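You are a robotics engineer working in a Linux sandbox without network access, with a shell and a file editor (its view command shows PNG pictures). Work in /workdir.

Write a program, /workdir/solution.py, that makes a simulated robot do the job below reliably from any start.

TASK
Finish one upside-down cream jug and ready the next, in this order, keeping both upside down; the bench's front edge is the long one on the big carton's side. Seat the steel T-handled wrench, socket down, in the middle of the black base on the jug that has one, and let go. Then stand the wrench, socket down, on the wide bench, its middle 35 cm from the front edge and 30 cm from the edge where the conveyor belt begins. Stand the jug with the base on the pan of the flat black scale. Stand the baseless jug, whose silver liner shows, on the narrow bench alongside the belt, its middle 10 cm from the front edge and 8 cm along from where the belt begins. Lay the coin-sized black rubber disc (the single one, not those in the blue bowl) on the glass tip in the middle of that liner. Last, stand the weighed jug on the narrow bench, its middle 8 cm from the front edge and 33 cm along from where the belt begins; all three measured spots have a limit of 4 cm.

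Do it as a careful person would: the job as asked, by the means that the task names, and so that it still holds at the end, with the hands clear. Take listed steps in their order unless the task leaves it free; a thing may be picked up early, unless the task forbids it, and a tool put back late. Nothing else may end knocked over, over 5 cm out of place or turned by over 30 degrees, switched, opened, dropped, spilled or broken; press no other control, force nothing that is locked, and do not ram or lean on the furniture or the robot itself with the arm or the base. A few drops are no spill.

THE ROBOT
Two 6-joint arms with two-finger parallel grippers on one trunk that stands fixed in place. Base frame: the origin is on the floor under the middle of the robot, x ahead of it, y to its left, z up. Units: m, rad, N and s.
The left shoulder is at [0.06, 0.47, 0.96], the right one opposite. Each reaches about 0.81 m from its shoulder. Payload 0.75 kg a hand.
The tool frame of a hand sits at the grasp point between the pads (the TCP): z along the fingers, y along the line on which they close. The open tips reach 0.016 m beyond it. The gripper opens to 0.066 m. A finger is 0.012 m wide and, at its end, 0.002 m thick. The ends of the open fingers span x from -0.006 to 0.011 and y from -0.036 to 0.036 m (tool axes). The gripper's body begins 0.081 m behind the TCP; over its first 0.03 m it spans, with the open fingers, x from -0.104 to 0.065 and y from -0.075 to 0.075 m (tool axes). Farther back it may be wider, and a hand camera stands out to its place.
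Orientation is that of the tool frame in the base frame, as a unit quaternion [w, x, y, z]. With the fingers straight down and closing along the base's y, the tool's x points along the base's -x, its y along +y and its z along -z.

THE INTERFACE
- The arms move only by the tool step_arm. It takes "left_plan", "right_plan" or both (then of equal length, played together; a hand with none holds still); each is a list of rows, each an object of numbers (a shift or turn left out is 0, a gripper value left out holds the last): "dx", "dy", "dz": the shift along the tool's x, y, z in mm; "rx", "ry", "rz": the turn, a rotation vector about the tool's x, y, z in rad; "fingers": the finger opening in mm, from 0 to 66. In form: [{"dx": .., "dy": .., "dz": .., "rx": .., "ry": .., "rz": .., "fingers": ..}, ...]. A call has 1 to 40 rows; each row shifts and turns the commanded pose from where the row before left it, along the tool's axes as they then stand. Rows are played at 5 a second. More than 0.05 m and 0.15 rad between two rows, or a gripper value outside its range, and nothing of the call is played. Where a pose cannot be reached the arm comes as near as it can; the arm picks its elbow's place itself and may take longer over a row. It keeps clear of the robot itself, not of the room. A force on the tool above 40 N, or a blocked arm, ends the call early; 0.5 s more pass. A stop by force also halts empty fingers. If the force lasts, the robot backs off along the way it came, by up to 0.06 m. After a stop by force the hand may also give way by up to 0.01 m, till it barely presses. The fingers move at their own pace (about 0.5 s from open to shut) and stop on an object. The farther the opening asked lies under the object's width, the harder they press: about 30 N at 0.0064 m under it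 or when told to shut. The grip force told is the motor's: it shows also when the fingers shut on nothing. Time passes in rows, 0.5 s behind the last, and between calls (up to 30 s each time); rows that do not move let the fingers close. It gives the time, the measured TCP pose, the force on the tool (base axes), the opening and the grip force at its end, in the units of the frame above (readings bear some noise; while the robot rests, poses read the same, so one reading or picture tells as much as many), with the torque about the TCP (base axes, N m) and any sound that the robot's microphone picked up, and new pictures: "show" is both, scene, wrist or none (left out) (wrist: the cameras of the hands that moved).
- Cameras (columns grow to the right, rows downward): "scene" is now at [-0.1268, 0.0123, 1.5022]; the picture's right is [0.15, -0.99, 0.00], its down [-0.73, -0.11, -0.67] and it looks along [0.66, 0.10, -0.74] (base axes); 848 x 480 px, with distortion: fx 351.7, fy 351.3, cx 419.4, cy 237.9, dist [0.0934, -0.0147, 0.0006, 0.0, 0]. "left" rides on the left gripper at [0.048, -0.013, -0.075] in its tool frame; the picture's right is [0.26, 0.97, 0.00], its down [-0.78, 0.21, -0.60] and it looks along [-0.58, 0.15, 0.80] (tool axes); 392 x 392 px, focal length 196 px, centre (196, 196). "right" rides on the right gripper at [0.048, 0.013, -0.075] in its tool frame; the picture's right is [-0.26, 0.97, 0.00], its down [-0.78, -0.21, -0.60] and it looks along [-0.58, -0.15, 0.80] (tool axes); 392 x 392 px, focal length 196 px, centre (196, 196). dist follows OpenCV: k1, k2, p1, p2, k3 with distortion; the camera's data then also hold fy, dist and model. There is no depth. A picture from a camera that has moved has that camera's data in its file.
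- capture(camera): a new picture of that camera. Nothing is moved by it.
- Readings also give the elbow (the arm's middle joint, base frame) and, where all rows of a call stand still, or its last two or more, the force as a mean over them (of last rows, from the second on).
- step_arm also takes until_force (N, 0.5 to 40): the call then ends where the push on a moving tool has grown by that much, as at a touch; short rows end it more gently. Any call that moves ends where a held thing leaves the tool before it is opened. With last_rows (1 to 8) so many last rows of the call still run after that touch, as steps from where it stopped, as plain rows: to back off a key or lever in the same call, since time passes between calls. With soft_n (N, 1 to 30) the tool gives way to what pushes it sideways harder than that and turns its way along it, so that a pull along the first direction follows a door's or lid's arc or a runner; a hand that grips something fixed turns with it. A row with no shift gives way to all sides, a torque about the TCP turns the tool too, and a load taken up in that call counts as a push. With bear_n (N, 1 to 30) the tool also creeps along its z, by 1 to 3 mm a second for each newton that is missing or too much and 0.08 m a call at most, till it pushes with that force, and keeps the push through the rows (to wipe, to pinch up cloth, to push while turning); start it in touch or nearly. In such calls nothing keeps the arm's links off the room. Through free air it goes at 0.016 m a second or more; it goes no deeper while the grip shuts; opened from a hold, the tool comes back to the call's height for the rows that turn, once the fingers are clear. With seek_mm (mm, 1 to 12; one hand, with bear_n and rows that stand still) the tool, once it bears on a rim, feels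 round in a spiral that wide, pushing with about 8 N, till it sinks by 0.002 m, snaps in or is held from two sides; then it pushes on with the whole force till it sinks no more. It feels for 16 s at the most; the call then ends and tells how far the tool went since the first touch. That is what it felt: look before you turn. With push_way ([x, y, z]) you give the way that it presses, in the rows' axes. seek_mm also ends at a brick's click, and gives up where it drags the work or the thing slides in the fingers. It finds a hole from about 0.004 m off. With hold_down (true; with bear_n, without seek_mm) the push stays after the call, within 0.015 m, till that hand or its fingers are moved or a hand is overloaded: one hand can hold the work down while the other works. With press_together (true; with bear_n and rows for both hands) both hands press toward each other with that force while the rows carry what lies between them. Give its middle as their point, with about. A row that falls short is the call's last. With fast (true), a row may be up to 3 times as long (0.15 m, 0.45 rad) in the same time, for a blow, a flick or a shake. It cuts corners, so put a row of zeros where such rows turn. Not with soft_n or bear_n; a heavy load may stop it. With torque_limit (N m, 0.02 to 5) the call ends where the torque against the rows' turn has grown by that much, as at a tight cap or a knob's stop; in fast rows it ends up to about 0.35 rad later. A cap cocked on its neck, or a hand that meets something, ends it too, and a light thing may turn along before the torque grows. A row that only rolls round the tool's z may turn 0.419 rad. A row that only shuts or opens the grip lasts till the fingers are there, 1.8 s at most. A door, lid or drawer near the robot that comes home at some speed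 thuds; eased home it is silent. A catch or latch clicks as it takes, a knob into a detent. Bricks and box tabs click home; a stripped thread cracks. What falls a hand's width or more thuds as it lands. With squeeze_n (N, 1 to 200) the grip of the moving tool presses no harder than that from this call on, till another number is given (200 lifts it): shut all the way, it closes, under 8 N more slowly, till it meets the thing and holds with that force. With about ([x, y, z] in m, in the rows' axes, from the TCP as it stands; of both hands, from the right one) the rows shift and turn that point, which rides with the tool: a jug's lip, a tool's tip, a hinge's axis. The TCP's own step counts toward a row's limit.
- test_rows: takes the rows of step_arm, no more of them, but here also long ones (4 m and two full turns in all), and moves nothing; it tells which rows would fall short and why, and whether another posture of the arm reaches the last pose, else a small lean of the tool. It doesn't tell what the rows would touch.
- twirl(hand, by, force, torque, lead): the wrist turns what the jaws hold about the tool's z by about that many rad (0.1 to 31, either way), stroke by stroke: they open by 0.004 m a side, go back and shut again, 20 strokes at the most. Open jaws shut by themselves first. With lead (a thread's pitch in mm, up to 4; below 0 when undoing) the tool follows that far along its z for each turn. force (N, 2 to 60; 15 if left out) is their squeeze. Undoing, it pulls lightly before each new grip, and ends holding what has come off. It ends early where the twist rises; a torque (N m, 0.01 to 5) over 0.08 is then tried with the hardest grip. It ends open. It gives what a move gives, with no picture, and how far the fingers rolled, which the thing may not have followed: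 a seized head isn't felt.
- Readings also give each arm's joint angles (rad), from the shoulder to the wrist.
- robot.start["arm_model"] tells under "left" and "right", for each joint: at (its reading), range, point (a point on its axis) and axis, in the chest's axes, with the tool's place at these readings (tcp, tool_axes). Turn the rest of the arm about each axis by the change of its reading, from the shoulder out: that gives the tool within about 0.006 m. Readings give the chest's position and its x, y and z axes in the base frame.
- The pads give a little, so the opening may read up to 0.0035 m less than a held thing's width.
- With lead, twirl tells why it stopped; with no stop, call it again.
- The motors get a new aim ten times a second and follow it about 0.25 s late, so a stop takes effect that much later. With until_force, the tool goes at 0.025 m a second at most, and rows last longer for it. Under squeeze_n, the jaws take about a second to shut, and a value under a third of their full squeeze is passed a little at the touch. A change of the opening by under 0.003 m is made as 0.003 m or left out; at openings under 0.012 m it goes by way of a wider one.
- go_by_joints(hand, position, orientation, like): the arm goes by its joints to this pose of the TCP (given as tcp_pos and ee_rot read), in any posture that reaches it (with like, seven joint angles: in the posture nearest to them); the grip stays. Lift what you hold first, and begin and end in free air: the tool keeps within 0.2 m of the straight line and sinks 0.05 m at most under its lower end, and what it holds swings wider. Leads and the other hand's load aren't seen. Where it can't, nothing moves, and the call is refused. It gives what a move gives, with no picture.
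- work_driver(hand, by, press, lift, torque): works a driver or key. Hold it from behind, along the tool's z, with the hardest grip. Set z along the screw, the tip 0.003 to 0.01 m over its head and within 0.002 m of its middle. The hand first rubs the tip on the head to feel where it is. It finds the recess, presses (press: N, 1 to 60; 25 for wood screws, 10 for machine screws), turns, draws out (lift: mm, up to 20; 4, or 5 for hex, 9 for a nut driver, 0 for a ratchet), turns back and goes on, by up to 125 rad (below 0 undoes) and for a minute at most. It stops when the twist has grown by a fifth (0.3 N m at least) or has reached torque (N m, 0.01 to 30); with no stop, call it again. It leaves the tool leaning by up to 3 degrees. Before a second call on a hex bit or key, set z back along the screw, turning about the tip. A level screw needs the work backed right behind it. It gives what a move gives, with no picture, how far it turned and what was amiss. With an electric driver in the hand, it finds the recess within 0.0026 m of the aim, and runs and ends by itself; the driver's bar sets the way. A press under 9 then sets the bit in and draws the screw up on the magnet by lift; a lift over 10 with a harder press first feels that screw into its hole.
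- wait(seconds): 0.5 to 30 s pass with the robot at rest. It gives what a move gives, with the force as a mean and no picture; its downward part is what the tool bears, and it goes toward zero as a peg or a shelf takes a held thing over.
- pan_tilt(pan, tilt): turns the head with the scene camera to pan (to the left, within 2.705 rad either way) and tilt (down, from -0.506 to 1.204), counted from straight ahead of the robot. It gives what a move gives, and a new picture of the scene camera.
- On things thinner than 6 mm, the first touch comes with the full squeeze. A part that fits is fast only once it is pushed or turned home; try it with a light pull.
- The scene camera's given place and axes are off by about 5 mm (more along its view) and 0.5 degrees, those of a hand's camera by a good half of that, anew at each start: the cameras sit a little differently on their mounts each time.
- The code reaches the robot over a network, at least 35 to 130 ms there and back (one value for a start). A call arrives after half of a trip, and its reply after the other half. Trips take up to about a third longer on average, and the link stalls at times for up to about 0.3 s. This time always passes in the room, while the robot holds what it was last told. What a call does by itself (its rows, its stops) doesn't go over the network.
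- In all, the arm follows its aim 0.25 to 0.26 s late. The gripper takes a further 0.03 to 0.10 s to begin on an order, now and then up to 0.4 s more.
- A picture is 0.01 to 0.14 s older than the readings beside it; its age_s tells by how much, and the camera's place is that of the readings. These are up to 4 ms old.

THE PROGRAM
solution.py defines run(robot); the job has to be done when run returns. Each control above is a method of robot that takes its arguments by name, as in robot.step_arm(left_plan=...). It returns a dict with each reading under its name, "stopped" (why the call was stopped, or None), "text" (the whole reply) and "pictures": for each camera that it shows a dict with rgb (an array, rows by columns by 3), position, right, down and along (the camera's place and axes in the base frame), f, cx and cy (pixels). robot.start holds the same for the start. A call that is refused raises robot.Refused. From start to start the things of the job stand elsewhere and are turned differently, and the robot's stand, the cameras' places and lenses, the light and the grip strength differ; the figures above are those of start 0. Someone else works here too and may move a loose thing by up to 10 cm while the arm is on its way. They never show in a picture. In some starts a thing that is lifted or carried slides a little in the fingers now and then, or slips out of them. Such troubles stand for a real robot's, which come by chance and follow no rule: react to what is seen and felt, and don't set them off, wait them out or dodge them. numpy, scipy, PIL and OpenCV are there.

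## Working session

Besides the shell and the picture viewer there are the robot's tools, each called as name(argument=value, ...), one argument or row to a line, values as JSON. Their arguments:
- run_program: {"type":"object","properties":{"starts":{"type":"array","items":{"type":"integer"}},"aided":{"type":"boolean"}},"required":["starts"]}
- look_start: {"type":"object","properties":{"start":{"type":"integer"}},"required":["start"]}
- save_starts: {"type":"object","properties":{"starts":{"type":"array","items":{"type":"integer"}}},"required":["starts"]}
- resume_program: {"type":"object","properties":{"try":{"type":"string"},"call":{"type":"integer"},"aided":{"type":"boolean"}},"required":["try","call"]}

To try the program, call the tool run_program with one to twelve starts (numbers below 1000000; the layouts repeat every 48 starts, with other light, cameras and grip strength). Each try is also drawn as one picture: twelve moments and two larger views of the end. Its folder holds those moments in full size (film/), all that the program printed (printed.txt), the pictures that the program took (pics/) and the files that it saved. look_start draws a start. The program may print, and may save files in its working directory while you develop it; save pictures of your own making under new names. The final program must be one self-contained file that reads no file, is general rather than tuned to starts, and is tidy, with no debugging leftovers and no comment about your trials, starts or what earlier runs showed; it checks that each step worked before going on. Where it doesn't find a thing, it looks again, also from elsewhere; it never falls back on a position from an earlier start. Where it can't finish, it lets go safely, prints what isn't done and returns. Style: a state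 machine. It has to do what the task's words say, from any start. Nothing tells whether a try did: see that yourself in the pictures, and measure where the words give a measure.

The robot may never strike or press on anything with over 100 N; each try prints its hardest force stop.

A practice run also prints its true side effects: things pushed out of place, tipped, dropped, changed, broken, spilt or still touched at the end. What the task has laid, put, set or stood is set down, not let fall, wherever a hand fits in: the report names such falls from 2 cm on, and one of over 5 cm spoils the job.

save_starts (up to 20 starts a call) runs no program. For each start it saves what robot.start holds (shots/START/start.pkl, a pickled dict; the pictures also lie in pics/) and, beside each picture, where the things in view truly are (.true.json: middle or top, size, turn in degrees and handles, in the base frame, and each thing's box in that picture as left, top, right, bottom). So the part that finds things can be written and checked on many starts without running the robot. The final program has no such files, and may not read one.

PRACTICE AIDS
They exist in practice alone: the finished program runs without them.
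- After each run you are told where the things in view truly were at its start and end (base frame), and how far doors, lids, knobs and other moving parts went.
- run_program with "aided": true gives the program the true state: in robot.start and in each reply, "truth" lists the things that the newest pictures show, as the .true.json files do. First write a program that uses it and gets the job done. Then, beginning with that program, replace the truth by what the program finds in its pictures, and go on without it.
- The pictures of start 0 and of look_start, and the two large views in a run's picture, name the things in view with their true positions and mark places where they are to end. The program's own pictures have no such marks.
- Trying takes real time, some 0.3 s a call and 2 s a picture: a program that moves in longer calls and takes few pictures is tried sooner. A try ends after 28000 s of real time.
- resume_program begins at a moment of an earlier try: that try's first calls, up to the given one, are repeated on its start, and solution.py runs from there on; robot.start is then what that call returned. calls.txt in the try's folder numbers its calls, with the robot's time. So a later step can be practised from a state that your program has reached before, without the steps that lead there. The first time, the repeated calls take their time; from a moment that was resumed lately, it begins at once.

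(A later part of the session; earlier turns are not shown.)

```bash
cd /workdir; awk '/lay_disc/{f=1} f' runs/032_start0/out.txt | grep -v ' S \|check_load\|held H' | cut -c1-170 | grep -B4 'NONE' | head -24; awk '/lay_disc/{f=1} /stand_weighed/{f=0} f' runs/032_start10/out.txt | grep -v ' S \|check_load\|H Basel\|inch' | cut -c1-170 | head -64
```

```text
  #247 find H BaselessJug 0.70/118 [441.3 -31.6 718.1] yaw -174.1 tilt [-0.   0.2] d [ 2.8 -1.8 -0.4]
  #249 find H BaselessJug 0.57/95 [442.2 -32.  718.5] yaw -174.1 tilt [ 0. -0.] d [ 0.  -0.5  0.4]
  #254 find H BaselessJug 0.48/52 [442.8 -36.4 719.1] yaw -174.1 tilt [-0.2 -0. ] d [ 0.6 -3.5  0.5]
  #259 find H BaselessJug 0.55/80 [441.1 -32.7 719.2] yaw -174.1 tilt [0.2 0.1] d [-1.4  2.   0.2]
  #264 find H BaselessJug NONE near [441.3 -33.5 719.2] 
--
  #274-274 choose right z [0.78, -0.07, -0.62] p [449.7 -45.6 965.8] q [ 62.5  32.3  77.1 -59.3  60.6  93.3] dyaw 52 q [46.9 26.7 75.9 -0.7 48.8  2.6] cpu 0.1
  #276 find H BaselessJug 0.80/110 [423.  -24.3 713.5] yaw -174.2 tilt [0.9 3. ] d [-10.9   9.7 -11.3]
  #278 find H BaselessJug 0.67/120 [443.3 -31.  718.1] yaw -174.2 tilt [ 0.1 -0. ] d [ 2.7 -2.   0.1]
  #280 find H BaselessJug 0.65/114 [443.3 -31.4 718.1] yaw -174.2 tilt [ 0.1 -0. ] d [-0.1 -0.5 -0. ]
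  #285 find H BaselessJug NONE near [443.2 -31.9 718.1] 
--
  #297 find H BaselessJug 0.79/111 [421.9 -20.2 712.7] yaw -174.1 tilt [1.4 3.4] d [ -8.1  11.3 -12.2]
  #299 find H BaselessJug 0.69/122 [444.9 -30.3 718.1] yaw -174.2 tilt [ 0.1 -0.1] d [ 2.9 -2.4  0.3]
  #301 find H BaselessJug 0.71/125 [443.9 -30.1 718.4] yaw -174.2 tilt [ 0.4 -0. ] d [-0.4 -0.9  0.3]
  #306 find H BaselessJug 0.57/64 [444.6 -32.  718.8] yaw -174.2 tilt [ 0.4 -0.2] d [ 0.  -1.8  0.4]
  #311 find H BaselessJug NONE near [443.9 -33.5 718.8] 
#257 lay_disc t=489.2 socket w [609. 301. 756.] y-150 t0 z0.72; based va [ 506. -204.  859.] y72 t0 z0.738; baseless [367. -84. 841.] y-1 t0 z0.72; rubber t [ 330. -260. 
  #257-257 is_seated False true [ -12.  -176.4 -223. ] t0 dyaw -44.0 cpu 0.0
  #258-258 choose right z [-0.0, 0.3, -0.96] p [ 327.1 -255.1  737.6] q [  31.    26.   130.4   46.5   18.9 -103. ] dyaw -0 q [ 50.8  16.   89.6  10.7  60.6 -43.4] cpu 0.
  #260 find H Disc 1.00/43 [ 326.8 -264.4  720.4] yaw 0.3 tilt [-0.1 -0.7] d [-6.4 -6.6 -1. ]
  #262 find H Disc NONE near [ 326.8 -264.4  720.4] 
Trouble while laying the disc on the glass tip: the disc is not where it was.
#262 let_go t=498.6 
  #264-265 by_joints [ 24.2   4.8 132.7  25.6  37.  -86.3] [ 24.2   4.8 132.7  25.5  37.  -86.3] t 503.6 cpu 0.0
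#265 lay_disc t=503.6 socket w [609. 301. 756.] y-150 t0 z0.72; based va [ 506. -204.  859.] y72 t0 z0.738; baseless [367. -84. 841.] y-1 t0 z0.72; rubber t [ 318. -347. 
  #265-265 is_seated False true [ -24.  -263.4 -223. ] t0 dyaw 36.0 cpu 0.0
  #267-267 choose right z [-0.05, 0.09, -1.0] p [ 313.  -339.1  736.6] q [  23.4   22.6  135.8   15.6   21.3 -111.6] dyaw -30 q [ 54.1  22.1  78.8   1.9  73.7 -36.6] cpu 
  #269 find H Disc 1.00/43 [ 316.9 -352.4  721.3] yaw 0.3 tilt [-1.  -0.1] d [ 1.  -1.4  1. ]
  #271 find H Disc 1.00/72 [ 316.2 -348.5  720. ] yaw 0.3 tilt [0.1 1.1] d [-0.7  3.8 -1.4]
  #273 find H Disc 1.00/81 [ 318.1 -347.7  719.7] yaw 0.3 tilt [ 0.2 -0.1] d [ 0.4  0.9 -0.2]
  #278 find H Disc 1.00/92 [ 318.2 -346.8  720.5] yaw 0.3 tilt [-0.5 -0.3] d [0.2 1.1 0.8]
  #272-278 straddle_disc [ 1.9 -1.8 -0.2] cpu 0.1
Trouble while laying the disc on the glass tip: the fingers did not shut on the disc as they should.
#279 let_go t=534.3 
  #281-282 by_joints [  20.7   13.6  134.5   12.1   33.  -109.6] [  20.7   13.6  134.5   12.2   33.1 -109.7] t 539.5 cpu 0.0
#282 lay_disc t=539.5 socket w [609. 301. 756.] y-150 t0 z0.72; based va [ 506. -204.  859.] y72 t0 z0.738; baseless [367. -84. 841.] y-1 t0 z0.72; rubber t [ 318. -347. 
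  #282-282 is_seated False true [ -24.  -263.4 -223. ] t0 dyaw 36.0 cpu 0.0
  #284-284 choose right z [0.19, -0.05, -0.98] p [ 320.7 -345.7  737.2] q [ 31.6  21.6 139.6 -37.9  14.5  82.6] dyaw 15 q [ 58.2  21.6  80.1 -10.6  73.3  60.6] cpu 0.1
  #286 find H Disc 1.00/43 [ 319.2 -347.1  722.3] yaw 0.3 tilt [-0.7 -0.3] d [ 1.1 -0.4  1.8]
  #288 find H Disc 1.00/72 [ 319.7 -345.9  720.6] yaw 0.3 tilt [-0.8 -1. ] d [ 0.5  1.2 -1.7]
  #290 find H Disc 1.00/81 [ 318.4 -345.2  720.2] yaw 0.3 tilt [-0.5 -0.2] d [ 0.1 -0.3 -0.1]
  #295 find H Disc 1.00/92 [ 318.3 -345.7  720.6] yaw 0.3 tilt [0.6 0.3] d [ 0.1 -1.1  0.4]
  #289-295 straddle_disc [-0.7  2.4 -0.2] cpu 0.1
  #284-296 take w 22.7 off [ 2.2 -1.4  0.7] skew [-1.4  0.9  0.3] held-nominal [-0.6  0.1  0.9] cpu 0.3
  #298 held H Disc 0.88/67 [ 312.9 -344.4  750.3] yaw 1.6 tilt [1.  1.3] d [-1.9  0.4  0.8]
  #301 held H Disc 0.92/71 [ 285.8 -113.3 1113. ] yaw 16.1 tilt [ 6.5 -4.9] d [-0.  0. -0.]
  #300-301 compare est [-54.2 -32.2 169.2] [ 5.8 -5.6  8.2] true [-58.  -29.4 168. ] t11 dyaw -35.0 cpu 0.2
  #303 held H Disc 0.64/50 [339.3 -80.5 985.4] yaw 7.7 tilt [-1.7  7.3] d [ 0.1 -0.1 -1.1]
  #302-303 compare est [-2.4  2.7 40.4] [-0.7  7.5 -0.4] true [-4.   3.6 42. ] t3 dyaw -44.0 cpu 0.8
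  #306 held H Disc 0.72/56 [341.  -83.9 957.4] yaw 7.9 tilt [ 0.4 -0.7] d [-0.1 -0.1 -0.2]
  #305-306 compare est [-0.9 -0.6 12.3] [ 0.3 -0.8 -0.2] true [-2.  -0.4 14. ] t9 dyaw -43.0 cpu 0.6
  #313 held H Disc 0.88/67 [340.2 -82.  956.9] yaw 7.2 tilt [ 5.4 -5. ] d [-1.4  0.6  2.7]
  #312-313 compare est [-1.3  1.  11.9] [ 4.7 -5.7 -0.7] true [-2.   0.6 11. ] t9 dyaw -43.0 cpu 0.6
  #315 held H Disc 0.87/66 [342.2 -82.8 958.3] yaw 8.0 tilt [-0.1 -0. ] d [-0.  0.  0.]
  #314-315 compare est [ 0.5  0.4 13.3] [-0.1  0.  -0.1] true [-0.  -0.4 12. ] t3 dyaw -42.0 cpu 0.1
  #346 held H Disc 0.73/51 [344.8 -84.1 949.5] yaw 6.5 tilt [-1.  22.5] d [ 2.9 -1.1 -0.1]
Trouble while laying the disc on the glass tip: the disc sits askew in the fingers.
#346 let_go t=629.7 
  #349 held H Disc 0.93/67 [ 320.5 -346.7  764.3] yaw -0.3 tilt [ 3.1 19.1] d [ 0.9 -0.7  0.9]
  #351 held H Disc 0.93/66 [ 317.8 -346.4  740.8] yaw 0.1 tilt [ 3.7 17.9] d [ 1.5 -0.8  0.6]
  #352-356 touch_down True lag [-4.1 -3.   2.6] F [-14.0, -7.6, 22.8] cpu 0.0
  #362-363 by_joints [ 42.8  -0.2 138.9 -27.8  40.4  77. ] [ 42.9  -0.3 138.9 -27.9  40.3  77.1] t 660.2 cpu 0.0
#363 lay_disc t=660.2 socket w [609. 301. 756.] y-150 t0 z0.72; based va [ 506. -204.  859.] y72 t0 z0.738; baseless [367. -84. 841.] y-1 t0 z0.72; rubber t [ 321. -346. 
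  #363-363 is_seated False true [ -21.  -262.4 -223. ] t0 dyaw 41.0 cpu 0.0
  #365-365 choose right z [0.02, 0.1, -1.0] p [ 320.3 -337.6  736.7] q [ 23.8  21.9 137.8  18.   15.  -69.3] dyaw -1 q [ 54.4  21.   80.8   1.   70.8 -21.3] cpu 0.1
  #367 find H Disc 1.00/43 [ 317.8 -354.1  721.7] yaw 0.5 tilt [-1.2  0.5] d [-5.7 -9.6 -0.4]
  #369 find H Disc 1.00/72 [ 318.3 -348.5  720.2] yaw 0.5 tilt [-1.1  0.5] d [ 0.5  5.6 -1.5]
  #371 find H Disc 1.00/82 [ 319.8 -346.8  720.6] yaw 0.5 tilt [-0.1  0. ] d [1.  0.1 0.3]
  #376 find H Disc 0.98/90 [ 320.6 -345.9  720.9] yaw 0.5 tilt [-0.   0.9] d [0.7 0.8 0.2]
  #370-376 straddle_disc [ 0.9 -0.1  0.2] cpu 0.1
  #365-377 take w 22.9 off [ 2.1 -2.2  0.9] skew [-0.8 -0.   0.4] held-nominal [0.4 0.7 1.5] cpu 0.3
  #379 held H Disc 0.92/67 [ 318.1 -347.5  748.4] yaw 1.4 tilt [-1.  -0.1] d [-0.1  0.2 -0.6]
  #382 held H Disc 0.82/60 [ 334.8 -123.4 1117.8] yaw -0.7 tilt [ 6.8 -5.1] d [ 0. -0. -0.]
  #381-382 compare est [ -7.  -40.4 173.8] [ 8.1 -4.2 -1.7] true [ -9.  -39.4 174. ] t9 dyaw 41.0 cpu 0.2
  #384 held H Disc 0.85/62 [340.7 -83.8 986.2] yaw 1.7 tilt [-1.4 -2. ] d [-0.2 -0.4  0.5]
  #383-384 compare est [-1.8  0.3 42. ] [-1.4 -1.9  0.4] true [-2.   0.6 41. ] t1 dyaw 42.0 cpu 0.8
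  #387 held H Disc 0.82/59 [342.8 -85.6 958.2] yaw 1.8 tilt [-0.9  0.7] d [-0.1 -0.1  0.2]
  #386-387 compare est [ 0.2 -0.8 14.5] [-0.8  0.7  0.6] true [-0.  -1.4 14. ] t3 dyaw 42.0 cpu 0.1
  #400 held H Disc 0.78/56 [342.9 -84.8 945.4] yaw 1.7 tilt [-1.9  1.4] d [0. 0. 0.]
  #399-400 compare est [ 0.4 -0.8  1.8] [-1.8  1.4  0.5] true [-0.  -0.4  1. ] t2 dyaw 42.0 cpu 0.5
```

```bash
cd /workdir; ls; wc -l src/*; cat src/p3*.py
```

```text
build.sh
dev
pics
py
runs
shots
solution.py
src
src_bak_0340
src_bak_0430
src_bak_0600
src_bak_0730
start0
tab.py
view
  101 src/p0_head.py
  411 src/p1_shapes.py
  242 src/p2_vision.py
  376 src/p3_arm.py
   67 src/p4_holds.py
  388 src/p5_cell.py
  330 src/p6_job.py
 1915 total


# ---------------------------------------------------------------- the arms

SIDE = {"left": 1, "right": -1}
UPPER_ARM, UPPER_BEND, FOREARM, HAND = 0.30585, 0.196, 0.3, 0.1997
LIMITS = np.array([[-3.054, 3.054], [-1.815, 1.221], [0.035, 3.106], [-3.054, 3.054], [-1.832, 2.199], [-3.054, 3.054]])
WIDE_OPEN = 0.066
HIGH = 1.1                     # of the TCP, for travelling over the things


def rot_y(angle):
    c, s = np.cos(angle), np.sin(angle)
    return np.array([[c, 0, s], [0, 1, 0], [-s, 0, c]])


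def rot_z(angle):
    c, s = np.cos(angle), np.sin(angle)
    return np.array([[c, -s, 0], [s, c, 0], [0, 0, 1]])


class Chain:
    """The kinematics of one arm."""

    def __init__(self, hand):
        self.shoulder = np.array([0.06, 0.47 * SIDE[hand], 0.96])
        self.mirror = np.where([1, 0, 0, 1, 0, 1], -SIDE[hand], 1.0)

    def links(self, q):
        """The elbow, the wrist and the tool's pose."""
        swivel, shoulder, elbow, roll, bend, spin = q * self.mirror
        elbow_at = self.shoulder + UPPER_ARM * (rot_z(swivel) @ rot_y(shoulder + UPPER_BEND))[:, 2]
        forearm = rot_z(swivel) @ rot_y(shoulder + elbow)
        wrist_at = elbow_at + FOREARM * forearm[:, 2]
        R = forearm @ rot_z(roll) @ rot_y(bend) @ rot_z(spin)
        return elbow_at, wrist_at, Pose(wrist_at + HAND * R[:, 2], R)

    def forward(self, q):
        return self.links(q)[2]

    def stretch(self, q):
        return length(self.links(q)[1] - self.shoulder)

    def reach(self, q):
        return length((self.forward(q).p - self.shoulder)[:2])

    def levers(self, q, point=np.zeros(3)):
        """How a point of the tool moves with each joint."""
        return (np.array([self.forward(q + 1e-4 * e).put(point) for e in np.eye(6)]) - self.forward(q).put(point)) / 1e-4

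    def inverse(self, pose, near=None):
        """Joint angles with the elbow up, or None beyond reach; near picks the wrist's posture."""
        wrist = pose.p - HAND * pose.R[:, 2] - self.shoulder
        d = length(wrist)
        if not 0.12 < d < UPPER_ARM + FOREARM - 0.002:
            return None
        swivel, slope = bearing(wrist), np.arctan2(length(wrist[:2]), wrist[2])
        shoulder = slope - np.arccos((UPPER_ARM ** 2 + d * d - FOREARM ** 2) / (2 * UPPER_ARM * d)) - UPPER_BEND
        pitch = slope + np.arccos((FOREARM ** 2 + d * d - UPPER_ARM ** 2) / (2 * FOREARM * d))
        M = (rot_z(swivel) @ rot_y(pitch)).T @ pose.R
        roll, bend, spin = bearing(M[:, 2]), np.arccos(np.clip(M[2, 2], -1, 1)), np.arctan2(M[2, 1], -M[2, 0])
        ways = np.array([[swivel, shoulder, pitch - shoulder, roll, bend, spin],
                         [swivel, shoulder, pitch - shoulder, wrap(roll + np.pi), -bend, wrap(spin + np.pi)]]) * self.mirror
        if near is None:
            return min(ways, key=lambda q: abs(q[3]))
        ways[:, 3::2] = near[3::2] + wrap(ways[:, 3::2] - near[3::2])
        return min(ways, key=lambda q: np.abs(q - near).sum())


def margin(q):
    return -1.0 if q is None else min((q - LIMITS[:, 0]).min(), (LIMITS[:, 1] - q).min())


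def eased(duration):
    t = np.linspace(0, 1, int(duration * 7.5) + 3)[1:]
    return t * t * (3 - 2 * t)


class Link:
    """The robot and its latest readings."""

    def __init__(self, robot):
        self.robot = robot
        self.now = dict(robot.start)

    def call(self, name, **arguments):
        try:
            reply = getattr(self.robot, name)(**arguments)
        except self.robot.Refused as refusal:
            raise Refusal(f"{name} was refused: {refusal}") from refusal
        self.now.update(reply)
        return reply


class Arm(Chain):
    """Moves one arm so that the tool, not only its command, follows a path.

    Each joint trails its command by a dead band of friction. The band's middle is learnt from the
    readings, and the command leads the joint by half the band. The tool's true axes differ from the
    read ones by a skew, which is learnt from how upright things look to the hand's camera."""

    BODY = np.vstack([grid([-0.028, 0.028], np.linspace(-0.075, 0.075, 7), [-0.081, -0.112]),
                      grid([-0.104, -0.065], [-0.022, 0.022], [-0.095, -0.125]),
                      grid([0.062], [-0.026, 0.026], [-0.065, -0.095]),
                      grid([-0.03, 0.03], [-0.025, 0.025], [-0.15, -0.2])])

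    def __init__(self, link, hand):
        super().__init__(hand)
        self.link, self.hand = link, hand
        self.aim = self.forward(self.joints())
        self.sag = np.zeros(6)
        self.skew = np.eye(3)
        self.mount = None
        self.offset = np.zeros(3)  # where this hand finds things, less where the head finds them
        self.load = None           # what it holds

    def read(self, name):
        return self.link.now[f"{self.hand}_{name}"]

    def joints(self):
        """The joint angles, made finer by the reading of the TCP."""
        q = np.delete(np.array(self.read("joint angles"), float), 2)
        return q + np.linalg.lstsq(self.levers(q).T, self.read("tcp_pos") - self.forward(q).p, rcond=0.1)[0]

    def read_pose(self):
        return self.forward(self.joints())

    def width(self):
        return self.read("gripper_width")

    def holds(self):
        return bool(self.load) and self.width() > 0.4 * self.load.width

    def is_laden(self):
        return bool(self.load) and not isinstance(self.load.shape, Disc)

    def is_taxed(self, q):
        """Whether the friction of shoulder and elbow passes for a hard push if one lifts while the other sinks."""
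        return self.stretch(q) > (0.51 if self.is_laden() else 0.575)

    def tool(self, q=None):
        pose = self.read_pose() if q is None else self.forward(q)
        return Pose(pose.p, pose.R @ self.skew)

    def solve(self, tool, near=None):
        return self.inverse(Pose(tool.p, tool.R @ self.skew.T), near)

    def strain(self, tool):
        """How awkward a pose is: near a joint's limit, at full stretch or with a straight wrist."""
        q = self.solve(tool)
        if margin(q) < 0.06:
            return np.inf
        stretch = self.stretch(q)
        return (4 * max(0.3 - margin(q), 0) + 30 * max(stretch - 0.52, 0) + 200 * max(stretch - 0.58, 0)
                + 4 * max(0.35 - abs(q[4]), 0) * (0.5 + abs(q[3])) + 40 * max(0.2 - abs(q[4]), 0)
                + 0.3 * q[3] ** 2 + 0.05 * q[5] ** 2)

    def level(self, thing):
        """Corrects the skew by a thing that is known to be upright, and gives that thing's corrected pose."""
        tool = self.tool()
        skew = turn_of(self.read_pose().R.T @ turn(-thing.tilt()) @ tool.R)
        self.skew = turn(skew * min(1.0, 0.14 / max(length(skew), 1e-6)))
        return self.tool() @ tool.inverse() @ thing

    def body(self, q):
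        """Points on the hand and the forearm."""
        elbow, wrist, _ = self.links(q)
        forearm = np.linspace(elbow, wrist, 7) - 0.035 * UP
        return np.vstack([self.tool(q).put(self.BODY), forearm])

    def friction(self, q):
        """Middle and half width of each joint's dead band."""
        _, wrist, tool = self.links(q)
        reach = length(((tool.p + wrist) / 2 - self.shoulder)[:2])
        middle = self.sag + np.array([0, 0.005 + 0.03 * reach, 0.003, 0, 0.001, 0])
        if self.is_laden():
            middle += self.reach(q) * np.array([0, 0.03, 0.006, 0, 0, 0])
        return middle, np.array([0.003, 0.002 + 0.039 * reach, 0.008, 0.0025, 0.0045, 0.003])

    def lag(self):
        q = self.joints()
        commanded = self.inverse(self.aim, q)
        return self.friction(q)[0] if commanded is None else np.clip(q - commanded, -0.08, 0.08)

    def call(self, name, **arguments):
        reply = self.link.call(name, **arguments)
        if reply["stopped"]:
            self.aim = self.read_pose()
            kind = Overload if "force" in reply["stopped"] else Trouble
            raise kind(f"the {self.hand} arm was stopped: {reply['stopped']}")
        return reply

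    def send(self, poses, fingers=None, rest=0, **options):
        rows = []
        for pose in poses:
            step = self.aim.inverse() @ pose
            spin = turn_of(step.R)
            parts = int(max(length(step.p) / 0.045, length(spin) / 0.14)) + 1
            for k in range(parts):
                shift = turn(spin * k / parts).T @ step.p * 1000 / parts
                rows.append(dict(zip(("dx", "dy", "dz", "rx", "ry", "rz"), np.r_[shift, spin / parts].tolist())))
            self.aim = pose
        rows += [{"dx": 0.0} for _ in range(rest)]
        if fingers is not None:
            rows[0]["fingers"] = float(fingers * 1000)
        for first in range(0, len(rows), 40):
            reply = self.call("step_arm", **{self.hand + "_plan": rows[first:first + 40]}, **options)
            if "out of reach" in reply["text"]:
                self.aim = self.read_pose()
                self.reset()
                raise Trouble(f"the {self.hand} arm fell short")
        return reply

    def by_joints(self, q):
        q = q - self.friction(q)[0]
        pose = self.forward(q)
        self.call("go_by_joints", hand=self.hand, position=pose.p.tolist(), like=np.insert(q, 2, 0.0).tolist(),
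                  orientation=np.roll(Rotation.from_matrix(pose.R).as_quat(), 1).tolist())
        self.aim = pose

    def reset(self):
        """Makes the commanded pose known exactly, from which the rows are counted."""
        with suppress(Refusal):
            self.by_joints(self.joints())

    def relax(self):
        """Puts the command in the middle of the dead bands, so that the arm stays put when the fingers move."""
        q = self.joints()
        self.send([self.forward(q - self.friction(q)[0])])

    def follow(self, path, **options):
        """Plays a path, and resumes it after a stop that the joints' friction may have caused."""
        for _ in range(3):
            try:
                return self.play(self.stairs(path), **options)
            except Overload:
                q = self.joints()
                if not self.is_taxed(q) or (self.load and not self.holds()):
                    raise
                path = path[np.argmin(length(np.array(path) - q)):]
                path = self.swung(q, path[0], 0.08) + path[1:]
        return self.play(self.stairs(path), **options)

    def stairs(self, path):
        """The path with a taxed shoulder and elbow taking turns where they would work against each other."""
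        points, rows = np.array([self.joints(), *path]), []
        steps = np.diff(points, axis=0)[:, 1:3] * [0.6, 0.35]
        rise = 0.02 if self.load and isinstance(self.load.shape, Jug) else 0.04
        for opposed, part in groupby(range(len(path)), lambda k: steps[k].prod() < 0 and self.is_taxed(path[k])):
            part = list(part)
            if not opposed:
                rows += [path[k] for k in part]
                continue
            climbed = np.r_[0, np.cumsum(np.abs(steps[part]).min(1))]
            marks = np.linspace(0, climbed[-1], int(climbed[-1] / rise) + 2)
            corners = np.column_stack([np.interp(marks, climbed, joint) for joint in points[part[0]:part[-1] + 2].T])
            for a, b in zip(corners, corners[1:]):
                top = (a + b) / 2
                lifted = top[1:3] - np.minimum(a, b)[1:3]
                top += [0, *-lifted, 0, lifted.sum() * np.cos(top[3]), 0]
                rows += self.swung(a, top, 0.08) + self.swung(top, b, 0.08)
        return rows

    def play(self, path, **options):
        """Plays a list of joint angles, one a row. A taxed shoulder or elbow that rests leans the other's way."""
        before, lag = self.joints(), self.lag()
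        q, way, poses = before, np.zeros(6), []
        for goal in path:
            moving = np.abs(goal - q) > 0.0015
            way, q = np.where(moving, np.sign(goal - q), way), np.where(moving, goal, q)
            if moving[1] != moving[2] and self.is_taxed(goal):
                way[1:3] = way[1:3] @ moving[1:3] * np.where(moving[1:3], 1, [0.9, 1.2])
            middle, half = self.friction(goal)
            lag = np.where(way == 0, lag, middle - way * half)
            poses.append(self.forward(goal - lag))
        reply = self.send(poses, **options)
        lag, (middle, half) = self.lag(), self.friction(path[-1])
        slid = (self.joints() - before) * way > 0.004
        self.sag += 0.5 * (np.where(slid, lag + way * half, np.clip(middle, lag - half, lag + half)) - middle)
        return reply

    def swing(self, path, **options):
        """Follows a path in free air. Rows cannot take the wrist through its straight posture; the joints can."""
        for bent, part in groupby(range(len(path)), lambda k: abs(path[k][4]) > 0.17):
            part = list(part)
            if not bent:
                with suppress(Refusal):
                    self.by_joints(path[min(part[-1] + 1, len(path) - 1)])
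                    continue
            self.follow([path[k] for k in part], **options)

    def straight(self, q, tools, speed):
        """Joint angles from q along straight lines through the tool poses, or None."""
        poses = [self.tool(q), *tools]
        legs = [(a, b.p - a.p, turn_of(a.R.T @ b.R)) for a, b in zip(poses, poses[1:])]
        ends = np.cumsum([max(length(shift), length(spin) / 5, 1e-4) / speed for _, shift, spin in legs])
        path = []
        for s in np.interp(eased(ends[-1]) * ends[-1], np.r_[0, ends], np.arange(len(legs) + 1)):
            k = min(int(s), len(legs) - 1)
            start, shift, spin = legs[k]
            before, q = q, self.solve(Pose(start.p + shift * (s - k), start.R @ turn(spin * (s - k))), q)
            if margin(q) < 0.01 or np.abs(q - before).max() > 0.5:
                return None
            path.append(q)
        return path

    def swung(self, q, goal, speed):
        """Joint angles from q to the goal's, each joint going evenly."""
        duration = np.max(np.abs(goal - q) * [0.5, 0.5, 0.4, 0.2, 0.25, 0.2]) / speed
        return [q + (goal - q) * s for s in eased(duration)]

    def move(self, *tools, speed=0.12, **options):
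        path = self.straight(self.joints(), tools, speed)
        if path is None:
            raise Trouble(f"the {self.hand} arm cannot reach {np.round(tools[-1].p, 2)}")
        return self.follow(path, **options)

    def rise(self, height):
        self.move(self.tool().shifted(height * UP), speed=0.05)
        if self.is_taxed(self.joints()):
            self.relax()

    def inch(self, shift, lip=-1.0):
        """Shifts the load finely: sideways by swivel and wrist and, while it is true sideways, down by the shoulder.

        The joints move in jerks, so each step goes by the readings. The last part of the way, as long as lip,
        is not steered. It ends where the load is held up."""
        foot, q, way = self.load.pose.p, self.joints(), np.zeros(6)
        goal, command = self.tool().put(foot) + shift, q - self.lag()
        for _ in range(30):
            before, q = q, self.joints()
            miss, levers = goal - self.tool(q).put(foot), self.levers(q, self.skew @ foot)
            need, (middle, half) = np.zeros(6), self.friction(q)
            if -miss[2] > lip:
                need[[0, 4]] = np.linalg.solve(levers[[0, 4], :2].T, miss[:2])
            aside, lead = np.abs(need) * length(levers), command - q + middle
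            pushed = np.sign(need) * (aside > 0.0006)
            if shift[2] < 0 and miss[2] < -0.001 and lead[1] < half[1] + 0.014 and aside.max() < 0.001:
                pushed[1], need[1] = 1, miss[2] / levers[1, 2]
            if not pushed.any() and not way.any():
                return
            lead = np.maximum(pushed * lead, 0.4 * half) + np.clip(0.6 * np.abs(need), 0.0015, 0.004)
            held = command - np.where(way == 0, q - before, 0.004 * way)
            command, way = np.where(pushed == 0, held, q - middle + pushed * lead), pushed
            self.send([self.forward(command)])

    def settle(self, tool, within):
        for _ in range(4):
            miss = self.tool().inverse() @ tool
            if length(miss.p) < within and length(turn_of(miss.R)) < 10 * within:
                break
            self.move(tool, speed=0.04)

    def touch_down(self, press, most):
        """Sinks in small steps till the tool stays behind its command by press more than it did in the air."""
        start, least = self.aim.p[2], np.inf
        self.move(self.tool().shifted(-0.003 * UP), speed=0.02)
        while start - self.aim.p[2] < most + press + 0.03:
            behind = self.read_pose().p[2] - self.aim.p[2]
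            least = min(least, behind)
            if behind - least > press or self.read("wrist_force")[2] > 18:
                return True
            self.send([self.aim.shifted(-0.003 * UP)])
        return False

    def grip(self, opening, force=200):
        self.send([], fingers=opening, rest=6, squeeze_n=force)
        return self.width()

    def picture(self):
        return self.send([], rest=1, show="wrist")["pictures"].get(self.hand) or \
            self.link.call("capture", camera=self.hand)["pictures"][self.hand]

    def look(self):
        picture, tool = self.picture(), self.tool()
        return View(picture, tool @ self.mount).without((Fingers(self.width()), tool))
```

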